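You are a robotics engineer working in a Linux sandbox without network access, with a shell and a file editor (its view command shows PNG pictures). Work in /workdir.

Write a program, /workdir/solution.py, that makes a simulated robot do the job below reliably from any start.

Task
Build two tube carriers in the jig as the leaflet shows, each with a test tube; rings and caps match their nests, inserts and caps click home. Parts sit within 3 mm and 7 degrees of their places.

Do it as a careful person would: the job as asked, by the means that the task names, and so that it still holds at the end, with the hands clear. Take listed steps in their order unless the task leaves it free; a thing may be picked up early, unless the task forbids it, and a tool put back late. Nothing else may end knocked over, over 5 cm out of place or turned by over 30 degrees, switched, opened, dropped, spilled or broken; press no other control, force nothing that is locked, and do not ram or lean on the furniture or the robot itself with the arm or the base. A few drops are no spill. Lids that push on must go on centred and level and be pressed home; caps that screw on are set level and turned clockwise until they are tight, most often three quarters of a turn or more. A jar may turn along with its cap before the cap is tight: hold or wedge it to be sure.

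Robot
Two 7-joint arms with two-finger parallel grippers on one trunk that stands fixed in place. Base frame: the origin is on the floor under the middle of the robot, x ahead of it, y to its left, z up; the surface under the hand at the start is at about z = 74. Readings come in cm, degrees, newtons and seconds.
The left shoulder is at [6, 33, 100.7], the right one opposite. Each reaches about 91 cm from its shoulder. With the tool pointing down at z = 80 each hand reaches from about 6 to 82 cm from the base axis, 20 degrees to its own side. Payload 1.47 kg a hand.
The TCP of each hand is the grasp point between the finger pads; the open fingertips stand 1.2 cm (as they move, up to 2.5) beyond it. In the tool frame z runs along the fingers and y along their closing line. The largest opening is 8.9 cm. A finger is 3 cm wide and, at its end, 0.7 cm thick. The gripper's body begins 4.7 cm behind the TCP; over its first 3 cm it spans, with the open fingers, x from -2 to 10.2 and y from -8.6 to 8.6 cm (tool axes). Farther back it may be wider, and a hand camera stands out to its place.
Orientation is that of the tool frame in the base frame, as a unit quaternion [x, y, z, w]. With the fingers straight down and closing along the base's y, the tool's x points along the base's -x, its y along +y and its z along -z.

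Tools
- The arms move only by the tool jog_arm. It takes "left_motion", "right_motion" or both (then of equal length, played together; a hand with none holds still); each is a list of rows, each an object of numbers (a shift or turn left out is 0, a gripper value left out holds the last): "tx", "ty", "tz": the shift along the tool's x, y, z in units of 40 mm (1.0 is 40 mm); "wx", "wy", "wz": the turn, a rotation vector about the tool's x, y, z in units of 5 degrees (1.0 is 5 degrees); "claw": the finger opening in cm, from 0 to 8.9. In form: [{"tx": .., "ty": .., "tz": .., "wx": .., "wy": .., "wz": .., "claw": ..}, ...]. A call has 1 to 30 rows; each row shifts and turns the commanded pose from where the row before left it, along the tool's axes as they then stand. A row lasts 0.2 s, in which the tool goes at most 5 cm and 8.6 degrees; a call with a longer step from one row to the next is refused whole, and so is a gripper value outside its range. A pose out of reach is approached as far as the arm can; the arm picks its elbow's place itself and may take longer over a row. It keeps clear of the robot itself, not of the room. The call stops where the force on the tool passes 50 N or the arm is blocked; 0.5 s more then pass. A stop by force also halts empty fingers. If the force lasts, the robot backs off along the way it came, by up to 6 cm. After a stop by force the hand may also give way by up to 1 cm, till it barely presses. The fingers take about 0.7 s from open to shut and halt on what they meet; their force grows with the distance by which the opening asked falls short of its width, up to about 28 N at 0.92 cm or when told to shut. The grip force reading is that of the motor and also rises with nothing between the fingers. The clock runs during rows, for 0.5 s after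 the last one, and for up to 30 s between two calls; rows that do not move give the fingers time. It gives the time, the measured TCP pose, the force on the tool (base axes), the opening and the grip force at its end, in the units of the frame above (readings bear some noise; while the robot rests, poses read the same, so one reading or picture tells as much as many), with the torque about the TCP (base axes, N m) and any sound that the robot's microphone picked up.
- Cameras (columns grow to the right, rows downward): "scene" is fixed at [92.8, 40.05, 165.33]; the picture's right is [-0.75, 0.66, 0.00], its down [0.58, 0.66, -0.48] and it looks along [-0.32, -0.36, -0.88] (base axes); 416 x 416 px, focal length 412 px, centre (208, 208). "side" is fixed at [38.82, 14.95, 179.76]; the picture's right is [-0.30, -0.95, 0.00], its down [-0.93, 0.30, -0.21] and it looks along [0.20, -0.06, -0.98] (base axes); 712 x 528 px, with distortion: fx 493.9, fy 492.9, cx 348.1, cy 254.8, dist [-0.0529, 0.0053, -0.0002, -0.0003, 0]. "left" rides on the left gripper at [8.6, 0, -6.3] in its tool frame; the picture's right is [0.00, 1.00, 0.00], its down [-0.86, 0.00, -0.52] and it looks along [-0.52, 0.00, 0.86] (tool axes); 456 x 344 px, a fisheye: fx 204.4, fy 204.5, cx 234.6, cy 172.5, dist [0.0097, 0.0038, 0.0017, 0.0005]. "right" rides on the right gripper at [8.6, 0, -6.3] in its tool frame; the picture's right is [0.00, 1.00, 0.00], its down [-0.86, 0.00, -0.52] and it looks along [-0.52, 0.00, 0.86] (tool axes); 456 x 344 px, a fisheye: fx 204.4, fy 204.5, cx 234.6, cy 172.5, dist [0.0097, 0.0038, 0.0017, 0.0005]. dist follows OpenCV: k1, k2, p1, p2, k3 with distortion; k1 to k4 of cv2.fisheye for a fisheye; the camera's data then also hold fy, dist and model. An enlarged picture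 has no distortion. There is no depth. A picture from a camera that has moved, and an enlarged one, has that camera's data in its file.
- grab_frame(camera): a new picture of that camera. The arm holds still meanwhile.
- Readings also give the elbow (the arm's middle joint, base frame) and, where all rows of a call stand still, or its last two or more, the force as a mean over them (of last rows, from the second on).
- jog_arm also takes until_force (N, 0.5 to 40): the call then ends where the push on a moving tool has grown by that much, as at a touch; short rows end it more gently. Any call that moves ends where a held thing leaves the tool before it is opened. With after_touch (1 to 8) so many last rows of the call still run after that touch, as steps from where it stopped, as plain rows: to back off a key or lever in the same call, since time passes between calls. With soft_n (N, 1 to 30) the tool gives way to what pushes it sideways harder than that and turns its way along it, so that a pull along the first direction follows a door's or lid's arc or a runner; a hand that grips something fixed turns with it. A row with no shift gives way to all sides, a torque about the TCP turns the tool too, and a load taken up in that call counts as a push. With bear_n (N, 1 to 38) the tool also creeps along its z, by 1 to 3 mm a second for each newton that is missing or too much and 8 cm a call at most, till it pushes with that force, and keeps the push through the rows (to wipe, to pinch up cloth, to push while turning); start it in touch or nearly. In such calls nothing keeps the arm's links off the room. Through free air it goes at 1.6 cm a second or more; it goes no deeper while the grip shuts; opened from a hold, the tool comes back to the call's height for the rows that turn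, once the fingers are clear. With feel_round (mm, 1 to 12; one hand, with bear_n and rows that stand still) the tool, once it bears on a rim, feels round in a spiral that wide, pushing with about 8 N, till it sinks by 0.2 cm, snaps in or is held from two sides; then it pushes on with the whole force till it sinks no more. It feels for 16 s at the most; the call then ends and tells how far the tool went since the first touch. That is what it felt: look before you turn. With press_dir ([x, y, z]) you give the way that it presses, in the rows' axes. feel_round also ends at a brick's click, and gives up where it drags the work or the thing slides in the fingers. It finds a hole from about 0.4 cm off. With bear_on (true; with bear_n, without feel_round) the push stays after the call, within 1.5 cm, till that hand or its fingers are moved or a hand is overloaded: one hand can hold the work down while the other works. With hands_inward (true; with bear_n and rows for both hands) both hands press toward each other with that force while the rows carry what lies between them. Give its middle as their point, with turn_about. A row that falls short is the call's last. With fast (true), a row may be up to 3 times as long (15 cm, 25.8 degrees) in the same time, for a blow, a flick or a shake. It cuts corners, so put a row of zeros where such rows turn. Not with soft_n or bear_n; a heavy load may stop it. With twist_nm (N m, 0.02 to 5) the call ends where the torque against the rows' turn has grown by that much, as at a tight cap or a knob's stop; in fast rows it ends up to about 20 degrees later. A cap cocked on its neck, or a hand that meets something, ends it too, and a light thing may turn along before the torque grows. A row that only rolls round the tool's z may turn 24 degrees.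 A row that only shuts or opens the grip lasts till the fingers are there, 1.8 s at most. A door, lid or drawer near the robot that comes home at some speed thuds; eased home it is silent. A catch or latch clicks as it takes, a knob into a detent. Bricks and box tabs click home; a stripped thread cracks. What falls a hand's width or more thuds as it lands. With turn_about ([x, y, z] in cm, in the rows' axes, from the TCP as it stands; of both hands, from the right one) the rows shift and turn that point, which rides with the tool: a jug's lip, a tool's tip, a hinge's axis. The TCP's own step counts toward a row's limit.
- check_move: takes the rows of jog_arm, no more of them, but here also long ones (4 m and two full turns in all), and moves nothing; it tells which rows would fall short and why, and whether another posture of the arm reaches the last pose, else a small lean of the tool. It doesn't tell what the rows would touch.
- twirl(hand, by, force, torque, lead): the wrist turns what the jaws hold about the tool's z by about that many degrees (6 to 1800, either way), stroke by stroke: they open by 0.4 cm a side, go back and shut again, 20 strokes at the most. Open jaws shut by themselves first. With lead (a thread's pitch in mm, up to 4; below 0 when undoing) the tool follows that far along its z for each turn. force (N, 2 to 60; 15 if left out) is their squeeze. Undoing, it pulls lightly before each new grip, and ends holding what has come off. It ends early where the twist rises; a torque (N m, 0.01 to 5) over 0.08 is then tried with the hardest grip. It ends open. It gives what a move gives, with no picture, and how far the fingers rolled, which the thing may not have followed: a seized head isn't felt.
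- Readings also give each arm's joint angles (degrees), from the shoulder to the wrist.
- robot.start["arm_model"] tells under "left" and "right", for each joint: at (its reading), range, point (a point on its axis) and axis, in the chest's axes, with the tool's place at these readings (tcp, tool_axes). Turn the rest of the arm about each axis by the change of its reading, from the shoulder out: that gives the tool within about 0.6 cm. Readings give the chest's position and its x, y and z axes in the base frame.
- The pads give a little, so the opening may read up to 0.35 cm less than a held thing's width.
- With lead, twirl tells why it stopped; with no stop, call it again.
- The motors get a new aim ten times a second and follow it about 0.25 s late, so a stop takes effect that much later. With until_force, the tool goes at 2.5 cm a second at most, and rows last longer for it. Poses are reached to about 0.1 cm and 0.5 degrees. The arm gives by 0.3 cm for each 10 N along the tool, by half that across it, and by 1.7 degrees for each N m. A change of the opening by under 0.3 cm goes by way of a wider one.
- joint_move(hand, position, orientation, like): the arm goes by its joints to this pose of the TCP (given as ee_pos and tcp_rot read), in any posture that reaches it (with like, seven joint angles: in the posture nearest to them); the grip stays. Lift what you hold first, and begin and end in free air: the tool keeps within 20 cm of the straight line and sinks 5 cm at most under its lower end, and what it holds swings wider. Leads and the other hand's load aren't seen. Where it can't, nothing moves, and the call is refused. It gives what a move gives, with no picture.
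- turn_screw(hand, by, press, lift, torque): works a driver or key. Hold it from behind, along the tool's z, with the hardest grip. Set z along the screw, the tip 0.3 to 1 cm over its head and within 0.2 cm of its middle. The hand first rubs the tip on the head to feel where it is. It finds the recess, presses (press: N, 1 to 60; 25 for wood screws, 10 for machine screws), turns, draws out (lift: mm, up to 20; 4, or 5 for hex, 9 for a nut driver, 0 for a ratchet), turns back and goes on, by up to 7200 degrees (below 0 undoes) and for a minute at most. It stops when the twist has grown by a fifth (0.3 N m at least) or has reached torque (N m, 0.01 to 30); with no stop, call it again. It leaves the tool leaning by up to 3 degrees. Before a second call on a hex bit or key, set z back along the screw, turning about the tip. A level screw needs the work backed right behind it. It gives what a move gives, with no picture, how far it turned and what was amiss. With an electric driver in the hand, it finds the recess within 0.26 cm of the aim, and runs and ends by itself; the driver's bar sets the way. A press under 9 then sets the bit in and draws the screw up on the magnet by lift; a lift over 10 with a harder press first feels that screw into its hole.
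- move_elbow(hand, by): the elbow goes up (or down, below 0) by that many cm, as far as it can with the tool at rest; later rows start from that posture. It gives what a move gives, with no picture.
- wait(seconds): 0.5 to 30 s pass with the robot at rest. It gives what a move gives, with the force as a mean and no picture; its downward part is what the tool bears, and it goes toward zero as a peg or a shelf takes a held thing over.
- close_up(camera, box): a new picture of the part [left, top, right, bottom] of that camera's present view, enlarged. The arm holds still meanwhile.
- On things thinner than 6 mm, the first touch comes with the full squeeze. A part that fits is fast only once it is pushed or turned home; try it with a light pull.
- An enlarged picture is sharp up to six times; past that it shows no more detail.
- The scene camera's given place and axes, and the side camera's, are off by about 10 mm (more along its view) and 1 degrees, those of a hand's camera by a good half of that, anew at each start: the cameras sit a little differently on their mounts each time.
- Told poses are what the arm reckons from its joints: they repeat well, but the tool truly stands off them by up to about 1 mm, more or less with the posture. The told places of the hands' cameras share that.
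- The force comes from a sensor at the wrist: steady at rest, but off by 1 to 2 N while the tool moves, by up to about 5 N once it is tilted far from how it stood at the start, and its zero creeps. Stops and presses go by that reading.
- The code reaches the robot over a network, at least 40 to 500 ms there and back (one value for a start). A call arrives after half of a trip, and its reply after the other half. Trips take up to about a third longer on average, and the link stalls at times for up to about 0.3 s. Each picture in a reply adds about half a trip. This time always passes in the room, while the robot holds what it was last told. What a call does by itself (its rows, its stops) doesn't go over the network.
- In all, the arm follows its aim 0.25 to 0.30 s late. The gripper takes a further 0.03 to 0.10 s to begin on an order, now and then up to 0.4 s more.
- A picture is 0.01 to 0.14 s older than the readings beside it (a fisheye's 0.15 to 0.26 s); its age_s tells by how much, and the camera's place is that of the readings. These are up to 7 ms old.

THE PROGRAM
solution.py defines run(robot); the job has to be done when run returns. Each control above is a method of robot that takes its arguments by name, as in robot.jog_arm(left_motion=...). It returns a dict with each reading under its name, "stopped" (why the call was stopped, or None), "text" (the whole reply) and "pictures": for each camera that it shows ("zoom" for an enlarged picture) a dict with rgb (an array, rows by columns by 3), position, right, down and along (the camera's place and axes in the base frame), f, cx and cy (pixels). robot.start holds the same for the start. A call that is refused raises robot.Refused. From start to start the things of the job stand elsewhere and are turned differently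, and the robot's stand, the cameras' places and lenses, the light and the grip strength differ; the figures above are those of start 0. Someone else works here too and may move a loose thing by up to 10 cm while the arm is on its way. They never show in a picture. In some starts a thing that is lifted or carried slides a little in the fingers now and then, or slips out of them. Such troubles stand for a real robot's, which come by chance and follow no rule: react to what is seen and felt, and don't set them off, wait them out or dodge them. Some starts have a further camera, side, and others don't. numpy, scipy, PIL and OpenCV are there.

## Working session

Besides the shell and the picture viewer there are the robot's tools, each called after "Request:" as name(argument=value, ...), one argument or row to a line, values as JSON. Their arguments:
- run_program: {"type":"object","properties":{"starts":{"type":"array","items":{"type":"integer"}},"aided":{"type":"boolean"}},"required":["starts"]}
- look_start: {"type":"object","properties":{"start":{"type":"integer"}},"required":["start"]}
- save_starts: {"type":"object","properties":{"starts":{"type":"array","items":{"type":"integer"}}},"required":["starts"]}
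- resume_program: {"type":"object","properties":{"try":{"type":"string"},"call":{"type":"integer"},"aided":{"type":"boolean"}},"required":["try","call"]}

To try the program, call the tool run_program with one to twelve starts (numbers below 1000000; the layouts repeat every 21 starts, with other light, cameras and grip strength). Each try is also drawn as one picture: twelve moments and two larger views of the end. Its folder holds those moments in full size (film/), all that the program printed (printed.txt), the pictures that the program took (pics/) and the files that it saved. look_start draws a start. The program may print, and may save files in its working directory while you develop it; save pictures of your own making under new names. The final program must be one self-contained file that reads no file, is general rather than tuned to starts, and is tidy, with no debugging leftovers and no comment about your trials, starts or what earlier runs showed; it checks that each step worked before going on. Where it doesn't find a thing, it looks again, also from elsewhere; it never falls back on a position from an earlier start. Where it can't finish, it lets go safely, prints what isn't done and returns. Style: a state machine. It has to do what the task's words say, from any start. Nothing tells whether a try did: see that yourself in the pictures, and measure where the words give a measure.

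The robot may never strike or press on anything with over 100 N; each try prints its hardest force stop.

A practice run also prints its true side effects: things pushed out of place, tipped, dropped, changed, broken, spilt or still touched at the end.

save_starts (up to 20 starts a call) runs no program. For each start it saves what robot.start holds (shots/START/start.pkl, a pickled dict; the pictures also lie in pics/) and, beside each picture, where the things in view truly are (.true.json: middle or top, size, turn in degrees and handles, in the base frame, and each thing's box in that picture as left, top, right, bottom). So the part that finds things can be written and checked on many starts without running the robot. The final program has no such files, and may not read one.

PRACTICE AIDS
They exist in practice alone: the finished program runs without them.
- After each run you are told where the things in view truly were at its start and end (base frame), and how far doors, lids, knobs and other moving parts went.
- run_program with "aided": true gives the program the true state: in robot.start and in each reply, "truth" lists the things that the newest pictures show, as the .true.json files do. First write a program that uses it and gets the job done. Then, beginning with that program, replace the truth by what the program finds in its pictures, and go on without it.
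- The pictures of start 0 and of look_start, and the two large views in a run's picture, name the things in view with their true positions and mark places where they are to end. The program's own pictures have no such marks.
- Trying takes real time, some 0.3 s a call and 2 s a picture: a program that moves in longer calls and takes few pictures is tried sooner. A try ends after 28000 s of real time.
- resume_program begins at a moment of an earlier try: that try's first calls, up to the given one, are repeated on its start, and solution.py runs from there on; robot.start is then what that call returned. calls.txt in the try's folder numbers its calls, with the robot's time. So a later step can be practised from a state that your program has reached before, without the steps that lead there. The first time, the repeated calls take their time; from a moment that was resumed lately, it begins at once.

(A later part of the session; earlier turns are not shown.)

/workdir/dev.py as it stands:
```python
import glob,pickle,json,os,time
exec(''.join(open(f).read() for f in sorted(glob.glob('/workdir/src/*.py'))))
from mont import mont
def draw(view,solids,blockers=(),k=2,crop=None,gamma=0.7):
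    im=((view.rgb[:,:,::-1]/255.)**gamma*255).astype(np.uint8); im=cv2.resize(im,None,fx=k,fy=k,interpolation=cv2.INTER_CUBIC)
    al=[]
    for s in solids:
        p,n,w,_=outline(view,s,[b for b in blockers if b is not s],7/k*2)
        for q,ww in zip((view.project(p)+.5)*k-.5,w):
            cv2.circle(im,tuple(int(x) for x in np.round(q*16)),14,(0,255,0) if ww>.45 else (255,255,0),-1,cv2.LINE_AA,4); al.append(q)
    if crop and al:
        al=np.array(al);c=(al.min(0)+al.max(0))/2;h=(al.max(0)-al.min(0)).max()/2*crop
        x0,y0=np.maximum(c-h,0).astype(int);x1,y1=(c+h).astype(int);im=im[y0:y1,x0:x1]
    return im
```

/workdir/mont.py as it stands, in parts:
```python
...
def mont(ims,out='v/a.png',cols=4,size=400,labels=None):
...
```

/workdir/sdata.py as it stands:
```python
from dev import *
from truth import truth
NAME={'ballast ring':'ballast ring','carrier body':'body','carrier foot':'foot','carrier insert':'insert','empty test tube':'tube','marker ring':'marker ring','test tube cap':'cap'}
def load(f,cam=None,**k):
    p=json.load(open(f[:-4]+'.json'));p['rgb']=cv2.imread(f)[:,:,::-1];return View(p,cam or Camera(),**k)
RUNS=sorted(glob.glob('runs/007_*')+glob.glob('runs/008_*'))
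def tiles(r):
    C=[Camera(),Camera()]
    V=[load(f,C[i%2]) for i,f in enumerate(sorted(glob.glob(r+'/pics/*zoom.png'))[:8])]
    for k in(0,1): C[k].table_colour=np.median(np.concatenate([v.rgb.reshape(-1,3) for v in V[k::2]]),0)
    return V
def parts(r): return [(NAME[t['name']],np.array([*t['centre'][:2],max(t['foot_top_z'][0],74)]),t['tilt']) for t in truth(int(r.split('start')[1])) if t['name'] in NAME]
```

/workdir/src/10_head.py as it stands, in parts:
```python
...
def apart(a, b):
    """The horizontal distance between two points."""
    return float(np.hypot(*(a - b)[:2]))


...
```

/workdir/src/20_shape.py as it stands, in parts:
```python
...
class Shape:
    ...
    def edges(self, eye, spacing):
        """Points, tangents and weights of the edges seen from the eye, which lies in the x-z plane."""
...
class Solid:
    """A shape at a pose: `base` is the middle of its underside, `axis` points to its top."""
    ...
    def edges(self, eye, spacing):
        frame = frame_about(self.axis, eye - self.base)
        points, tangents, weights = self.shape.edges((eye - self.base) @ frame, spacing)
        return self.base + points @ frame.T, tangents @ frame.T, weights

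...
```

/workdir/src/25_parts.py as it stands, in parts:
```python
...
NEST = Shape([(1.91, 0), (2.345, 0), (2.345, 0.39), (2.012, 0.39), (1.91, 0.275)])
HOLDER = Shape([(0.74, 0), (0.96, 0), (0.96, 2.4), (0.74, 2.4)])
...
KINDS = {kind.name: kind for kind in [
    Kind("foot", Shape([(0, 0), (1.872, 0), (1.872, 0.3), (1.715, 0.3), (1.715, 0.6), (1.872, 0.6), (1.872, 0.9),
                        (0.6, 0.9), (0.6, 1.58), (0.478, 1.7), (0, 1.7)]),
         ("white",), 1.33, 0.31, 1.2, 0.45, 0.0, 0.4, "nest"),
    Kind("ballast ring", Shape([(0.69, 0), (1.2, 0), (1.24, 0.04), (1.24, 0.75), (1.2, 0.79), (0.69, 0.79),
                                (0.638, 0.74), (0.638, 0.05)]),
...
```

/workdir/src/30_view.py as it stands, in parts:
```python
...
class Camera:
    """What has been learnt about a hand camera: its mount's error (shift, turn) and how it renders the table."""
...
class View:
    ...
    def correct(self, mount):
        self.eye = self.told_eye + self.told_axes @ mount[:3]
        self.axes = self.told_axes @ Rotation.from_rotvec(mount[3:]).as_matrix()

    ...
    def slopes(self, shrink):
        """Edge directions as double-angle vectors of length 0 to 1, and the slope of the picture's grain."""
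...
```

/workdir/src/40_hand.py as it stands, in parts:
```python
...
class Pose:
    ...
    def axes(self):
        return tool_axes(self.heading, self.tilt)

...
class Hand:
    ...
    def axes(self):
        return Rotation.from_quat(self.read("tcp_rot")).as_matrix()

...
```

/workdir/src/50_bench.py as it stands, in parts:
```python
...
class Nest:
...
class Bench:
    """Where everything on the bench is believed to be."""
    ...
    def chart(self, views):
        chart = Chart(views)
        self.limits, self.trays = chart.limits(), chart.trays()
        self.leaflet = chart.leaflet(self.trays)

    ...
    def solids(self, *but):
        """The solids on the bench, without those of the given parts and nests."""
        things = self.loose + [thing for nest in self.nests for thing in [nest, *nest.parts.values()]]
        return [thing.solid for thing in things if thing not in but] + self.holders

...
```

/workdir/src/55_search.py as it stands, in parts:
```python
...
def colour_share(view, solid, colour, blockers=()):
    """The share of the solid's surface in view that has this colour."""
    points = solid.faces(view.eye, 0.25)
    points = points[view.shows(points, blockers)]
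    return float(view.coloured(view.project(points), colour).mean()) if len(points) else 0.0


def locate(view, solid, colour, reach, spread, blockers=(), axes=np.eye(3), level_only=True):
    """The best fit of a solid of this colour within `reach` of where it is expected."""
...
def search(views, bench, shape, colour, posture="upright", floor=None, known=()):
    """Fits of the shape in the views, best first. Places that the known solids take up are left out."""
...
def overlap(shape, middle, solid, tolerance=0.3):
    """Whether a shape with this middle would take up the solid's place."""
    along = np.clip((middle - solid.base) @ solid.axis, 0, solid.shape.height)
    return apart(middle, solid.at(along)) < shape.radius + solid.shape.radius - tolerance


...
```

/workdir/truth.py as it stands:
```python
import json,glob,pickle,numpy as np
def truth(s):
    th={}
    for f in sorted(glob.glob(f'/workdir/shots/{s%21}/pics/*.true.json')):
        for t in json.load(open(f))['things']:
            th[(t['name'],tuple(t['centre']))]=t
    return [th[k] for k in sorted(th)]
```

Request:
run_program(
  starts=[24,26,28,29,31,33,36,37],
)

```text
start 24: the program ran to its end; ended at 49 s after 29 calls; force stops 0; side effects: none; picture: runs/009_start24/film.png
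truly, at the start (base frame, cm): carrier jig middle [57.5, 2.0, 75.0], turned -90.0 degrees; carrier foot middle [63.9, 24.2, 75.3], turned -152.0 degrees; ballast ring middle [65.3, 50.6, 74.4], turned -63.0 degrees; carrier body middle [44.1, 29.4, 75.8], turned -48.0 degrees; marker ring middle [47.0, -6.7, 74.5], turned -20.0 degrees; empty test tube middle [44.1, 6.0, 77.8], turned -25.0 degrees; carrier foot middle [50.9, 23.3, 75.3], turned 91.0 degrees; ballast ring middle [72.7, 28.9, 74.4], turned 35.0 degrees; carrier body middle [67.1, 9.1, 75.8], turned 15.0 degrees; marker ring middle [37.5, 11.9, 74.5], turned -151.0 degrees; empty test tube middle [65.0, -9.4, 77.8], turned -126.0 degrees; carrier insert middle [59.7, -25.2, 76.2], turned -166.0 degrees; test tube cap middle [42.1, 0.3, 74.8], turned -152.0 degrees; carrier insert middle [68.6, -22.5, 75.8], turned 172.0 degrees; test tube cap middle [46.4, -24.3, 74.8], turned 36.0 degrees; carrier parts tray middle [57.5, 24.5, 74.5], turned -90.0 degrees
truly, at the end (base frame, cm): carrier jig middle [57.5, 2.0, 75.0], turned -90.0 degrees; carrier foot middle [63.9, 24.2, 75.3], turned -152.0 degrees; ballast ring middle [65.3, 50.6, 74.4], turned -63.0 degrees; carrier body middle [44.1, 29.4, 75.8], turned -48.0 degrees; marker ring middle [47.0, -6.7, 74.5], turned -20.0 degrees; empty test tube middle [44.1, 6.0, 77.8], turned -25.0 degrees; carrier foot middle [50.9, 23.3, 75.3], turned 91.0 degrees; ballast ring middle [72.7, 28.9, 74.4], turned 35.0 degrees; carrier body middle [67.1, 9.1, 75.8], turned 15.0 degrees; marker ring middle [37.5, 11.9, 74.5], turned -151.0 degrees; empty test tube middle [65.0, -9.4, 77.8], turned -126.0 degrees; carrier insert middle [59.7, -25.2, 76.2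], turned -166.0 degrees; test tube cap middle [42.1, 0.3, 74.8], turned -152.0 degrees; carrier insert middle [68.6, -22.5, 75.8], turned 172.0 degrees; test tube cap middle [46.4, -24.3, 74.8], turned 36.0 degrees; carrier parts tray middle [57.5, 24.5, 74.5], turned -90.0 degrees

start 26: the program ran to its end; ended at 65 s after 29 calls; force stops 0; side effects: none; picture: runs/009_start26/film.png
truly, at the start (base frame, cm): carrier jig middle [67.5, 2.0, 75.0], turned -90.0 degrees; carrier foot middle [76.4, 22.3, 75.3], turned 43.0 degrees; ballast ring middle [44.3, 15.6, 74.4], turned -94.0 degrees; carrier body middle [70.5, 42.7, 75.8], turned 61.0 degrees; marker ring middle [47.7, 6.0, 74.5], turned -107.0 degrees; empty test tube middle [50.3, -13.4, 77.8], turned -176.0 degrees; carrier foot middle [51.9, 38.3, 74.9], turned -120.0 degrees; ballast ring middle [54.3, 26.2, 74.4], turned 149.0 degrees; carrier body middle [48.0, -1.4, 75.8], turned 63.0 degrees; marker ring middle [64.5, -13.7, 74.9], turned -90.0 degrees; empty test tube middle [68.4, -18.4, 78.2], turned 45.0 degrees; carrier insert middle [78.4, 7.8, 75.8], turned 115.0 degrees; test tube cap middle [53.0, -28.0, 74.8], turned 46.0 degrees; carrier insert middle [75.5, -0.1, 75.8], turned -62.0 degrees; test tube cap middle [53.2, 10.5, 74.8], turned -113.0 degrees; ring and tube tray middle [67.5, -20.5, 75.4], turned -90.0 degrees
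truly, at the end (base frame, cm): carrier jig middle [67.5, 2.0, 75.0], turned -90.0 degrees; carrier foot middle [76.4, 22.3, 75.3], turned 43.0 degrees; ballast ring middle [44.3, 15.6, 74.4], turned -94.0 degrees; carrier body middle [70.5, 42.7, 75.8], turned 61.0 degrees; marker ring middle [47.7, 6.0, 74.5], turned -107.0 degrees; empty test tube middle [50.3, -13.4, 77.8], turned -176.0 degrees; carrier foot middle [51.9, 38.3, 74.9], turned -120.0 degrees; ballast ring middle [54.3, 26.2, 74.4], turned 149.0 degrees; carrier body middle [48.0, -1.4, 75.8], turned 63.0 degrees; marker ring middle [64.5, -13.7, 74.9], turned -90.0 degrees; empty test tube middle [68.4, -18.4, 78.2], turned 45.0 degrees; carrier insert middle [78.4, 7.8, 75.8], turned 115.0 degrees; test tube cap middle [53.0, -28.0, 74.8], turned 46.0 degrees; carrier insert middle [75.5, -0.1, 75.8], turned -62.0 degrees; test tube cap middle [53.2, 10.5, 74.8], turned -113.0 degrees; carrier parts tray middle [70.9, 23.2, 74.5], turned -89.0 degrees

start 28: the program ran to its end; ended at 50 s after 29 calls; force stops 0; side effects: none; picture: runs/009_start28/film.png
truly, at the start (base frame, cm): carrier jig middle [57.5, -13.0, 75.0], turned -90.0 degrees; carrier foot middle [54.6, 12.7, 75.3], turned -91.0 degrees; ballast ring middle [65.7, -8.5, 74.4], turned 149.0 degrees; carrier body middle [59.3, 4.1, 76.2], turned -136.0 degrees; marker ring middle [42.0, -19.0, 74.5], turned 133.0 degrees; empty test tube middle [38.7, -33.4, 77.8], turned 4.0 degrees; carrier foot middle [41.8, 16.4, 74.9], turned -66.0 degrees; ballast ring middle [38.9, 8.9, 74.4], turned 136.0 degrees; carrier body middle [76.6, 16.0, 75.8], turned 51.0 degrees; marker ring middle [50.6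, -30.0, 74.9], turned 150.0 degrees; empty test tube middle [57.4, -31.6, 78.2], turned -60.0 degrees; carrier insert middle [65.8, -43.9, 76.2], turned -170.0 degrees; test tube cap middle [65.3, -15.2, 74.8], turned 178.0 degrees; carrier insert middle [77.5, -39.1, 75.8], turned -148.0 degrees; test tube cap middle [48.8, -51.4, 74.8], turned -82.0 degrees; carrier parts tray middle [57.5, 9.5, 74.5], turned -90.0 degrees
truly, at the end (base frame, cm): carrier jig middle [57.5, -13.0, 75.0], turned -90.0 degrees; carrier foot middle [54.6, 12.7, 75.3], turned -91.0 degrees; ballast ring middle [65.7, -8.5, 74.4], turned 149.0 degrees; carrier body middle [59.3, 4.1, 76.2], turned -136.0 degrees; marker ring middle [42.0, -19.0, 74.5], turned 133.0 degrees; empty test tube middle [38.7, -33.4, 77.8], turned 4.0 degrees; carrier foot middle [41.8, 16.4, 74.9], turned -66.0 degrees; ballast ring middle [38.9, 8.9, 74.4], turned 136.0 degrees; carrier body middle [76.6, 16.0, 75.8], turned 51.0 degrees; marker ring middle [50.6, -30.0, 74.9], turned 150.0 degrees; empty test tube middle [57.4, -31.6, 78.2], turned -60.0 degrees; carrier insert middle [65.8, -43.9, 76.2], turned -170.0 degrees; test tube cap middle [65.3, -15.2, 74.8], turned 178.0 degrees; carrier insert middle [77.5, -39.1, 75.8], turned -148.0 degrees; test tube cap middle [48.8, -51.4, 74.8], turned -82.0 degrees; carrier parts tray middle [57.5, 9.5, 74.5], turned -90.0 degrees

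start 29: the program ran to its end; ended at 68 s after 29 calls; force stops 0; side effects: none; picture: runs/009_start29/film.png
truly, at the start (base frame, cm): carrier jig middle [64.5, -0.6, 75.0], turned 40.0 degrees; carrier foot middle [63.4, 21.0, 75.3], turned -65.0 degrees; ballast ring middle [48.5, 32.0, 74.4], turned -168.0 degrees; carrier body middle [88.9, 27.4, 75.8], turned 61.0 degrees; marker ring middle [81.4, -37.0, 74.5], turned 105.0 degrees; empty test tube middle [46.1, -2.5, 77.8], turned -166.0 degrees; carrier foot middle [46.8, 7.0, 74.9], turned 91.0 degrees; ballast ring middle [52.0, 42.3, 74.4], turned -155.0 degrees; carrier body middle [83.5, 39.5, 75.8], turned -12.0 degrees; marker ring middle [74.9, -33.3, 74.5], turned -124.0 degrees; empty test tube middle [48.3, -23.9, 77.8], turned -87.0 degrees; carrier insert middle [47.9, -37.1, 75.8], turned -50.0 degrees; test tube cap middle [59.7, -26.0, 75.2], turned 31.0 degrees; carrier insert middle [69.3, -11.7, 75.8], turned -107.0 degrees; test tube cap middle [44.0, -25.5, 74.8], turned 122.0 degrees; carrier parts tray middle [62.5, 19.5, 74.5], turned -90.0 degrees
truly, at the end (base frame, cm): carrier jig middle [64.5, -0.6, 75.0], turned 40.0 degrees; carrier foot middle [63.4, 21.0, 75.3], turned -65.0 degrees; ballast ring middle [48.5, 32.0, 74.4], turned -168.0 degrees; carrier body middle [88.9, 27.4, 75.8], turned 61.0 degrees; marker ring middle [81.4, -37.0, 74.5], turned 105.0 degrees; empty test tube middle [46.1, -2.5, 77.8], turned -166.0 degrees; carrier foot middle [46.8, 7.0, 74.9], turned 91.0 degrees; ballast ring middle [52.0, 42.3, 74.4], turned -155.0 degrees; carrier body middle [83.5, 39.5, 75.8], turned -12.0 degrees; marker ring middle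 [74.9, -33.3, 74.5], turned -124.0 degrees; empty test tube middle [48.3, -23.9, 77.8], turned -87.0 degrees; carrier insert middle [47.9, -37.1, 75.8], turned -50.0 degrees; test tube cap middle [59.7, -26.0, 75.2], turned 31.0 degrees; carrier insert middle [69.3, -11.7, 75.8], turned -107.0 degrees; test tube cap middle [44.0, -25.5, 74.8], turned 122.0 degrees; carrier parts tray middle [62.5, 19.5, 74.5], turned -90.0 degrees

start 31: the program ran to its end; ended at 63 s after 29 calls; force stops 0; side effects: none; picture: runs/009_start31/film.png
truly, at the start (base frame, cm): carrier jig middle [62.5, -8.0, 75.0], turned -90.0 degrees; carrier foot middle [63.8, 33.8, 74.9], turned 76.0 degrees; ballast ring middle [49.2, 15.6, 74.4], turned 22.0 degrees; carrier body middle [68.6, 21.7, 76.2], turned 119.0 degrees; marker ring middle [68.2, -44.0, 74.5], turned 65.0 degrees; empty test tube middle [71.8, -12.5, 77.8], turned -174.0 degrees; carrier foot middle [46.2, -1.6, 74.9], turned -62.0 degrees; ballast ring middle [54.7, -6.3, 74.4], turned 110.0 degrees; carrier body middle [83.6, 21.1, 75.8], turned 55.0 degrees; marker ring middle [46.0, -29.3, 74.5], turned 55.0 degrees; empty test tube middle [40.6, -24.4, 77.8], turned -157.0 degrees; carrier insert middle [72.7, -28.1, 76.2], turned -117.0 degrees; test tube cap middle [53.1, -0.4, 74.8], turned 16.0 degrees; carrier insert middle [70.0, -18.8, 75.8], turned -93.0 degrees; test tube cap middle [53.5, -13.2, 74.8], turned -119.0 degrees; carrier parts tray middle [62.5, 14.5, 74.5], turned -90.0 degrees
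truly, at the end (base frame, cm): carrier jig middle [62.5, -8.0, 75.0], turned -90.0 degrees; carrier foot middle [63.8, 33.8, 74.9], turned 76.0 degrees; ballast ring middle [49.2, 15.6, 74.4], turned 22.0 degrees; carrier body middle [68.6, 21.7, 76.2], turned 119.0 degrees; marker ring middle [68.2, -44.0, 74.5], turned 65.0 degrees; empty test tube middle [71.8, -12.5, 77.8], turned -174.0 degrees; carrier foot middle [46.2, -1.6, 74.9], turned -62.0 degrees; ballast ring middle [54.7, -6.3, 74.4], turned 110.0 degrees; carrier body middle [83.6, 21.1, 75.8], turned 55.0 degrees; marker ring middle [46.0, -29.3, 74.5], turned 55.0 degrees; empty test tube middle [40.6, -24.4, 77.8], turned -157.0 degrees; carrier insert middle [72.7, -28.1, 76.2], turned -117.0 degrees; test tube cap middle [53.1, -0.4, 74.8], turned 16.0 degrees; carrier insert middle [70.0, -18.8, 75.8], turned -93.0 degrees; test tube cap middle [53.5, -13.2, 74.8], turned -119.0 degrees; carrier parts tray middle [62.5, 14.5, 74.5], turned -90.0 degrees

start 33: the program ran to its end; ended at 53 s after 29 calls; force stops 0; side effects: none; picture: runs/009_start33/film.png
truly, at the start (base frame, cm): carrier jig middle [49.4, 1.5, 75.0], turned -9.0 degrees; carrier foot middle [43.4, 13.3, 74.9], turned -32.0 degrees; ballast ring middle [69.6, 37.9, 74.4], turned -132.0 degrees; carrier body middle [53.7, 18.8, 76.2], turned -81.0 degrees; marker ring middle [46.5, -13.8, 74.5], turned -23.0 degrees; empty test tube middle [61.1, -23.5, 78.2], turned -76.0 degrees; carrier foot middle [65.9, -10.1, 74.9], turned 173.0 degrees; ballast ring middle [62.7, -1.3, 74.4], turned 168.0 degrees; carrier body middle [55.3, 44.5, 75.8], turned 171.0 degrees; marker ring middle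 [63.6, -39.2, 74.5], turned -28.0 degrees; empty test tube middle [43.0, -33.5, 77.8], turned 17.0 degrees; carrier insert middle [68.4, 1.6, 75.8], turned 173.0 degrees; test tube cap middle [55.4, -14.1, 74.8], turned 22.0 degrees; carrier insert middle [53.6, -22.9, 76.2], turned -144.0 degrees; test tube cap middle [64.1, -33.1, 75.2], turned 130.0 degrees; carrier parts tray middle [57.5, 19.5, 74.5], turned -90.0 degrees
truly, at the end (base frame, cm): carrier jig middle [49.4, 1.5, 75.0], turned -9.0 degrees; carrier foot middle [43.4, 13.3, 74.9], turned -32.0 degrees; ballast ring middle [69.6, 37.9, 74.4], turned -132.0 degrees; carrier body middle [53.7, 18.8, 76.2], turned -81.0 degrees; marker ring middle [46.5, -13.8, 74.5], turned -23.0 degrees; empty test tube middle [61.1, -23.5, 78.2], turned -76.0 degrees; carrier foot middle [65.9, -10.1, 74.9], turned 173.0 degrees; ballast ring middle [62.7, -1.3, 74.4], turned 168.0 degrees; carrier body middle [55.3, 44.5, 75.8], turned 171.0 degrees; marker ring middle [63.6, -39.2, 74.5], turned -28.0 degrees; empty test tube middle [43.0, -33.5, 77.8], turned 17.0 degrees; carrier insert middle [68.4, 1.6, 75.8], turned 173.0 degrees; test tube cap middle [55.4, -14.1, 74.8], turned 22.0 degrees; carrier insert middle [53.6, -22.9, 76.2], turned -144.0 degrees; test tube cap middle [64.1, -33.1, 75.2], turned 130.0 degrees; carrier parts tray middle [57.5, 19.5, 74.5], turned -90.0 degrees

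start 36: the program ran to its end; ended at 62 s after 29 calls; force stops 0; side effects: none; picture: runs/009_start36/film.png
truly, at the start (base frame, cm): carrier jig middle [52.3, -6.1, 75.0], turned -177.0 degrees; carrier foot middle [54.7, 33.6, 74.9], turned 52.0 degrees; ballast ring middle [34.2, 7.3, 74.4], turned 22.0 degrees; carrier body middle [50.6, 12.7, 76.2], turned -113.0 degrees; marker ring middle [41.7, -40.1, 74.5], turned -151.0 degrees; empty test tube middle [48.9, -18.1, 78.2], turned 41.0 degrees; carrier foot middle [59.1, 26.1, 75.3], turned 104.0 degrees; ballast ring middle [46.5, 27.3, 74.4], turned 161.0 degrees; carrier body middle [55.5, 19.2, 76.2], turned -26.0 degrees; marker ring middle [57.4, -39.4, 74.5], turned -66.0 degrees; empty test tube middle [57.4, -29.6, 78.2], turned 76.0 degrees; carrier insert middle [41.0, -22.5, 75.8], turned -178.0 degrees; test tube cap middle [63.2, -12.2, 74.8], turned 0.0 degrees; carrier insert middle [54.7, -18.7, 76.2], turned 145.0 degrees; test tube cap middle [68.4, -20.5, 74.8], turned 62.0 degrees; carrier parts tray middle [57.5, 19.5, 74.5], turned -90.0 degrees
truly, at the end (base frame, cm): carrier jig middle [52.3, -6.1, 75.0], turned -177.0 degrees; carrier foot middle [54.7, 33.6, 74.9], turned 52.0 degrees; ballast ring middle [34.2, 7.3, 74.4], turned 22.0 degrees; carrier body middle [50.6, 12.7, 76.2], turned -113.0 degrees; marker ring middle [41.7, -40.1, 74.5], turned -151.0 degrees; empty test tube middle [48.9, -18.1, 78.2], turned 41.0 degrees; carrier foot middle [59.1, 26.1, 75.3], turned 104.0 degrees; ballast ring middle [46.5, 27.3, 74.4], turned 161.0 degrees; carrier body middle [55.5, 19.2, 76.2], turned -26.0 degrees; marker ring middle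 [57.4, -39.4, 74.5], turned -66.0 degrees; empty test tube middle [57.4, -29.6, 78.2], turned 76.0 degrees; carrier insert middle [41.0, -22.5, 75.8], turned -178.0 degrees; test tube cap middle [63.2, -12.2, 74.8], turned 0.0 degrees; carrier insert middle [54.7, -18.7, 76.2], turned 145.0 degrees; test tube cap middle [68.4, -20.5, 74.8], turned 62.0 degrees; ring and tube tray middle [57.5, -25.5, 75.4], turned -90.0 degrees

start 37: the program ran to its end; ended at 51 s after 29 calls; force stops 0; side effects: none; picture: runs/009_start37/film.png
truly, at the start (base frame, cm): carrier jig middle [54.7, -3.4, 75.0], turned 57.0 degrees; carrier foot middle [59.8, 46.5, 74.9], turned 110.0 degrees; ballast ring middle [66.6, -2.2, 74.4], turned 121.0 degrees; carrier body middle [37.7, 22.5, 75.8], turned 73.0 degrees; marker ring middle [42.4, -18.8, 74.5], turned -163.0 degrees; empty test tube middle [42.0, 4.7, 77.8], turned -149.0 degrees; carrier foot middle [45.2, 33.5, 74.9], turned 82.0 degrees; ballast ring middle [49.6, 27.3, 74.8], turned 80.0 degrees; carrier body middle [75.9, 39.0, 75.8], turned 59.0 degrees; marker ring middle [48.4, -39.9, 74.5], turned 177.0 degrees; empty test tube middle [43.9, -32.4, 77.8], turned 117.0 degrees; carrier insert middle [54.7, -40.8, 75.8], turned -143.0 degrees; test tube cap middle [62.8, -30.5, 75.2], turned -60.0 degrees; carrier insert middle [75.5, -30.1, 75.8], turned -46.0 degrees; test tube cap middle [50.4, -20.5, 75.2], turned -126.0 degrees; carrier parts tray middle [57.5, 19.5, 74.5], turned -90.0 degrees
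truly, at the end (base frame, cm): carrier jig middle [54.7, -3.4, 75.0], turned 57.0 degrees; carrier foot middle [59.8, 46.5, 74.9], turned 110.0 degrees; ballast ring middle [66.6, -2.2, 74.4], turned 121.0 degrees; carrier body middle [37.7, 22.5, 75.8], turned 73.0 degrees; marker ring middle [42.4, -18.8, 74.5], turned -163.0 degrees; empty test tube middle [42.0, 4.7, 77.8], turned -149.0 degrees; carrier foot middle [45.2, 33.5, 74.9], turned 82.0 degrees; ballast ring middle [49.6, 27.3, 74.8], turned 80.0 degrees; carrier body middle [75.9, 39.0, 75.8], turned 59.0 degrees; marker ring middle [48.4, -39.9, 74.5], turned 177.0 degrees; empty test tube middle [43.9, -32.4, 77.8], turned 117.0 degrees; carrier insert middle [54.7, -40.8, 75.8], turned -143.0 degrees; test tube cap middle [62.8, -30.5, 75.2], turned -60.0 degrees; carrier insert middle [75.5, -30.1, 75.8], turned -46.0 degrees; test tube cap middle [50.4, -20.5, 75.2], turned -126.0 degrees; carrier parts tray middle [57.5, 19.5, 74.5], turned -90.0 degrees
```

```bash
cd /workdir
for r in runs/009_*; do cat $r/log.txt | tr -d ' '; echo; done | cut -c1-330
cat >> sdata.py <<'E'
RUNS2=sorted(glob.glob('runs/009_*'))
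def calibrated(r):
    V=tiles(r);C,N=pickle.load(open(r+'/cal.pkl','rb'))
    for i,v in enumerate(V): v.camera.mount=C[i%2][0];v.correct(v.camera.mount)
    b=Bench();b.nests=[Nest(c,Solid(NEST,p)) for c,p in N];b.chart(V);return V,b
E
cat > t.py <<'E'
from sdata import *
import sys
for r in RUNS2[int(sys.argv[1])::2]:
    V,b=calibrated(r);P=parts(r);t0=time.time();out=[];errs=[]
    known=b.solids()
    for name,shape,colour,n in [(k,KINDS[k].shape,c,2//len(KINDS[k].colours)) for k in('insert','marker ring','cap','body','foot') for c in KINDS[k].colours]+[('holder',HOLDER,'black',2)]+[(k,KINDS[k].shape,KINDS[k].colours[0],2) for k in('ballast ring','tube')]:
        F=search(V,b,shape,colour,known=known);G=[]
        for f in F:
            if not any(overlap(shape,f.solid.middle,g.solid) for g in G):G.append(f)
        s=''
        for f in G[:n+1]:
            d=min([apart(f.solid.base,p) for k,p,_ in P if k==name] or [0]);s+=('%d '%(f.quality*100)) if d<.6 else '(%d) '%(f.quality*100)
            if d<.6:errs.append(d)
        known+=[f.solid for f in G[:n] if f.quality>.35];out.append(name[:3]+' '+s)
    L=b.leaflet
    print(r[9:],'|'.join(out),'err %.2f'%max(errs),round(time.time()-t0),[(L.origin+L.axes[:,0]*x).round()[:2].tolist() for x in(L.low[0],L.high[0])],len(b.trays))
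E
export OMP_NUM_THREADS=1; python3 t.py 0 > /tmp/a & python3 t.py 1 > /tmp/b; wait; cat /tmp/a /tmp/b
```

```text
[0.8,0.89,0.86,0.74,0.82,0.87,0.82,0.75,(0.49,[-0.13,-0.16,0.47],[0.4,0.63,-0.01],[[57.7,5.95],[57.65,-2.05]]),0.89,0.78,0.74,0.75,0.8,0.81,0.77,0.77,(0.91,[0.11,0.27,0.09],[-0.48,-0.04,-0.46],[[57.65,5.96],[57.58,-2.03]])]49.1
[0.78,0.9,0.86,0.7,0.83,0.87,0.84,0.73,(0.68,[0.08,-0.21,-0.41],[-0.69,0.01,-0.05],[[67.77,6.1],[67.76,-1.91]]),0.89,0.79,0.71,0.75,0.83,0.85,0.82,0.77,(0.55,[-0.52,0.21,-0.03],[0.15,0.03,0.21],[[67.72,5.99],[67.75,-2.02]])]64.3
[0.41,0.41,0.41,0.36,0.41,0.38,0.44,0.44,(3.38,[-0.55,-0.37,0.42],[-1.2,-0.32,-0.76],[[57.57,-8.7],[57.83,-17.11]]),0.88,0.73,0.77,0.77,0.82,0.88,0.74,0.8,(1.04,[0.26,0.23,0.78],[0.3,0.29,-0.36],[[57.72,-8.95],[57.75,-16.94]])]50.3
[0.72,0.71,0.8,0.76,0.85,0.8,0.8,0.7,(1.07,[0.0,0.05,0.86],[0.43,-0.16,-0.07],[[61.35,-3.03],[67.47,2.13]]),0.7,0.92,0.78,0.69,0.89,0.81,0.81,0.74,(1.0,[-0.35,0.29,0.61],[-0.02,0.22,0.03],[[61.24,-2.92],[67.39,2.22]])]66.6
[0.8,0.89,0.84,0.77,0.84,0.88,0.8,0.76,(0.26,[-0.23,0.03,0.67],[0.26,-0.25,0.03],[[62.66,-4.09],[62.65,-12.09]]),0.84,0.67,0.73,0.71,0.83,0.85,0.69,0.7,(0.31,[0.04,-0.17,-0.93],[0.06,-0.39,-0.02],[[62.69,-3.88],[62.67,-11.88]])]62.3
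[0.74,0.91,0.82,0.75,0.85,0.83,0.83,0.75,(0.47,[-0.31,0.12,0.32],[-1.09,0.55,-0.06],[[45.47,2.37],[53.38,1.17]]),0.71,0.88,0.79,0.75,0.79,0.84,0.72,0.78,(1.36,[0.45,-0.02,0.98],[-0.19,-0.49,-0.69],[[45.41,2.31],[53.33,1.06]])]52.8
[0.91,0.72,0.81,0.65,0.8,0.8,0.87,0.77,(0.45,[0.26,-0.66,-0.04],[0.16,-0.14,0.06],[[56.26,-6.11],[48.26,-6.56]]),0.96,0.7,0.79,0.7,0.81,0.83,0.84,0.77,(0.52,[0.45,0.27,-0.02],[-0.16,-0.27,-0.16],[[56.33,-5.97],[48.34,-6.4]])]61.1
[0.79,0.82,0.77,0.78,0.9,0.84,0.84,0.78,(0.57,[0.55,-0.13,-0.48],[0.12,-0.74,0.1],[[52.38,-6.69],[56.68,0.06]]),0.71,0.91,0.76,0.69,0.87,0.82,0.82,0.72,(0.76,[-0.23,0.14,-0.1],[-0.31,0.0,-0.11],[[52.49,-6.71],[56.77,0.05]])]50.8
start24 ins 77 75 (2) |mar 57 (5) |mar 56 (9) |cap 68 (52) |cap 71 (43) |bod 70 64 (35) |foo 68 62 (42) |hol 62 57 44 |bal 79 78 (47) |tub 67 64 (44)  err 0.35 47 [[73.0, 23.0], [72.0, -21.0]] 2
start28 ins 72 70 |mar 67 |mar 65 |cap 65 (37) |cap 71 (42) |bod 64 (62) (32) |foo 62 58 (39) |hol 61 58 39 |bal 75 74 (36) |tub 62 47 (43)  err 0.53 42 [[75.0, 8.0], [72.0, -34.0]] 2
start31 ins 71 67 (15) |mar 63 |mar 58 (19) |cap 73 (55) |cap 64 (20) |bod 73 66 (37) |foo 65 64 (33) |hol 50 46 35 |bal 78 71 (42) |tub 67 67 (58)  err 0.22 44 [[82.0, 10.0], [78.0, -23.0]] 2
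start36 ins 71 66 (22) |mar 66 |mar 58 (40) |cap 56 (50) |cap 75 (47) |bod 71 71 (33) |foo 66 57 (50) |hol 58 58 39 |bal 81 73 (43) |tub 73 69 (57)  err 0.22 48 [[72.0, 14.0], [75.0, -19.0]] 2
start26 ins 78 77 (20) |mar 64 (24) |mar 75 (23) |cap 71 (53) |cap 76 (51) |bod 70 65 (35) |foo 66 64 (35) |hol 60 60 40 |bal 82 77 (45) |tub 61 59 (47)  err 0.15 53 [[84.0, 6.0], [86.0, -12.0]] 2
start29 ins 69 67 |mar 60 (17) |mar 61 |cap 69 (57) |cap 77 (54) |bod 71 70 (32) |foo 67 66 (36) |hol 58 56 31 |bal 76 76 (43) |tub 67 66 (44)  err 0.42 44 [[81.0, 17.0], [79.0, -27.0]] 2
start33 ins 75 74 (5) |mar 62 |mar 59 (9) |cap 70 (39) |cap 67 (45) |bod 69 66 (37) |foo 79 69 (37) |hol 60 54 32 |bal 77 75 (44) |tub 60 59 (48)  err 0.44 42 [[76.0, 16.0], [73.0, -27.0]] 2
start37 ins 74 70 |mar 66 (9) |mar 56 (15) |cap 65 (39) |cap 66 (49) |bod 70 66 (40) |foo 72 67 (41) |hol 57 53 32 |bal 85 77 (30) |tub 62 53 (42)  err 0.36 40 [[70.0, 26.0], [71.0, -18.0]] 2
```

```bash
cd /workdir && cat > t.py <<'E'
from sdata import *
ims=[]
for r,ks in(('runs/009_start28',(8,9,10,12)),('runs/009_start33',(13,15))):
    C,N=pickle.load(open(r+'/cal.pkl','rb'));fs=sorted(glob.glob(r+'/pics/*zoom.png'))
    for k in ks:
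        v=load(fs[k],Camera(*C[k>=12]));S=[]
        for c,p in N:
            f=locate(v,Solid(NEST,p),c,1.5,[.3,.3,.8,1,1,0]);S.append(f.solid);print(round(f.quality,2),round(colour_share(v,f.solid,c),2),f.solid.base.round(2),round(v.slopes(1)[1],3),end='; ')
        print();ims.append(draw(v,S,k=2,crop=1.1))
mont(ims,cols=3,size=560)
E
python3 t.py
```

```text
0.38 0.68 [57.72 -8.56 75.29] 0.057; 0.89 1.0 [ 57.96 -17.    76.98] 0.057; 
0.47 0.84 [57.58 -9.13 76.26] 0.051; 0.37 0.71 [ 57.77 -17.35  75.84] 0.051; 
0.39 0.68 [57.5  -8.72 75.65] 0.055; 0.35 0.63 [ 57.78 -17.01  75.68] 0.055; 
0.89 1.0 [57.72 -8.94 75.66] 0.042; 0.73 1.0 [ 57.72 -16.98  75.54] 0.042; 
0.79 1.0 [45.43  2.26 75.75] 0.078; 0.75 1.0 [53.34  1.02 75.71] 0.078; 
0.72 1.0 [45.45  2.28 75.69] 0.071; 0.78 1.0 [53.34  1.06 75.72] 0.071; 
```

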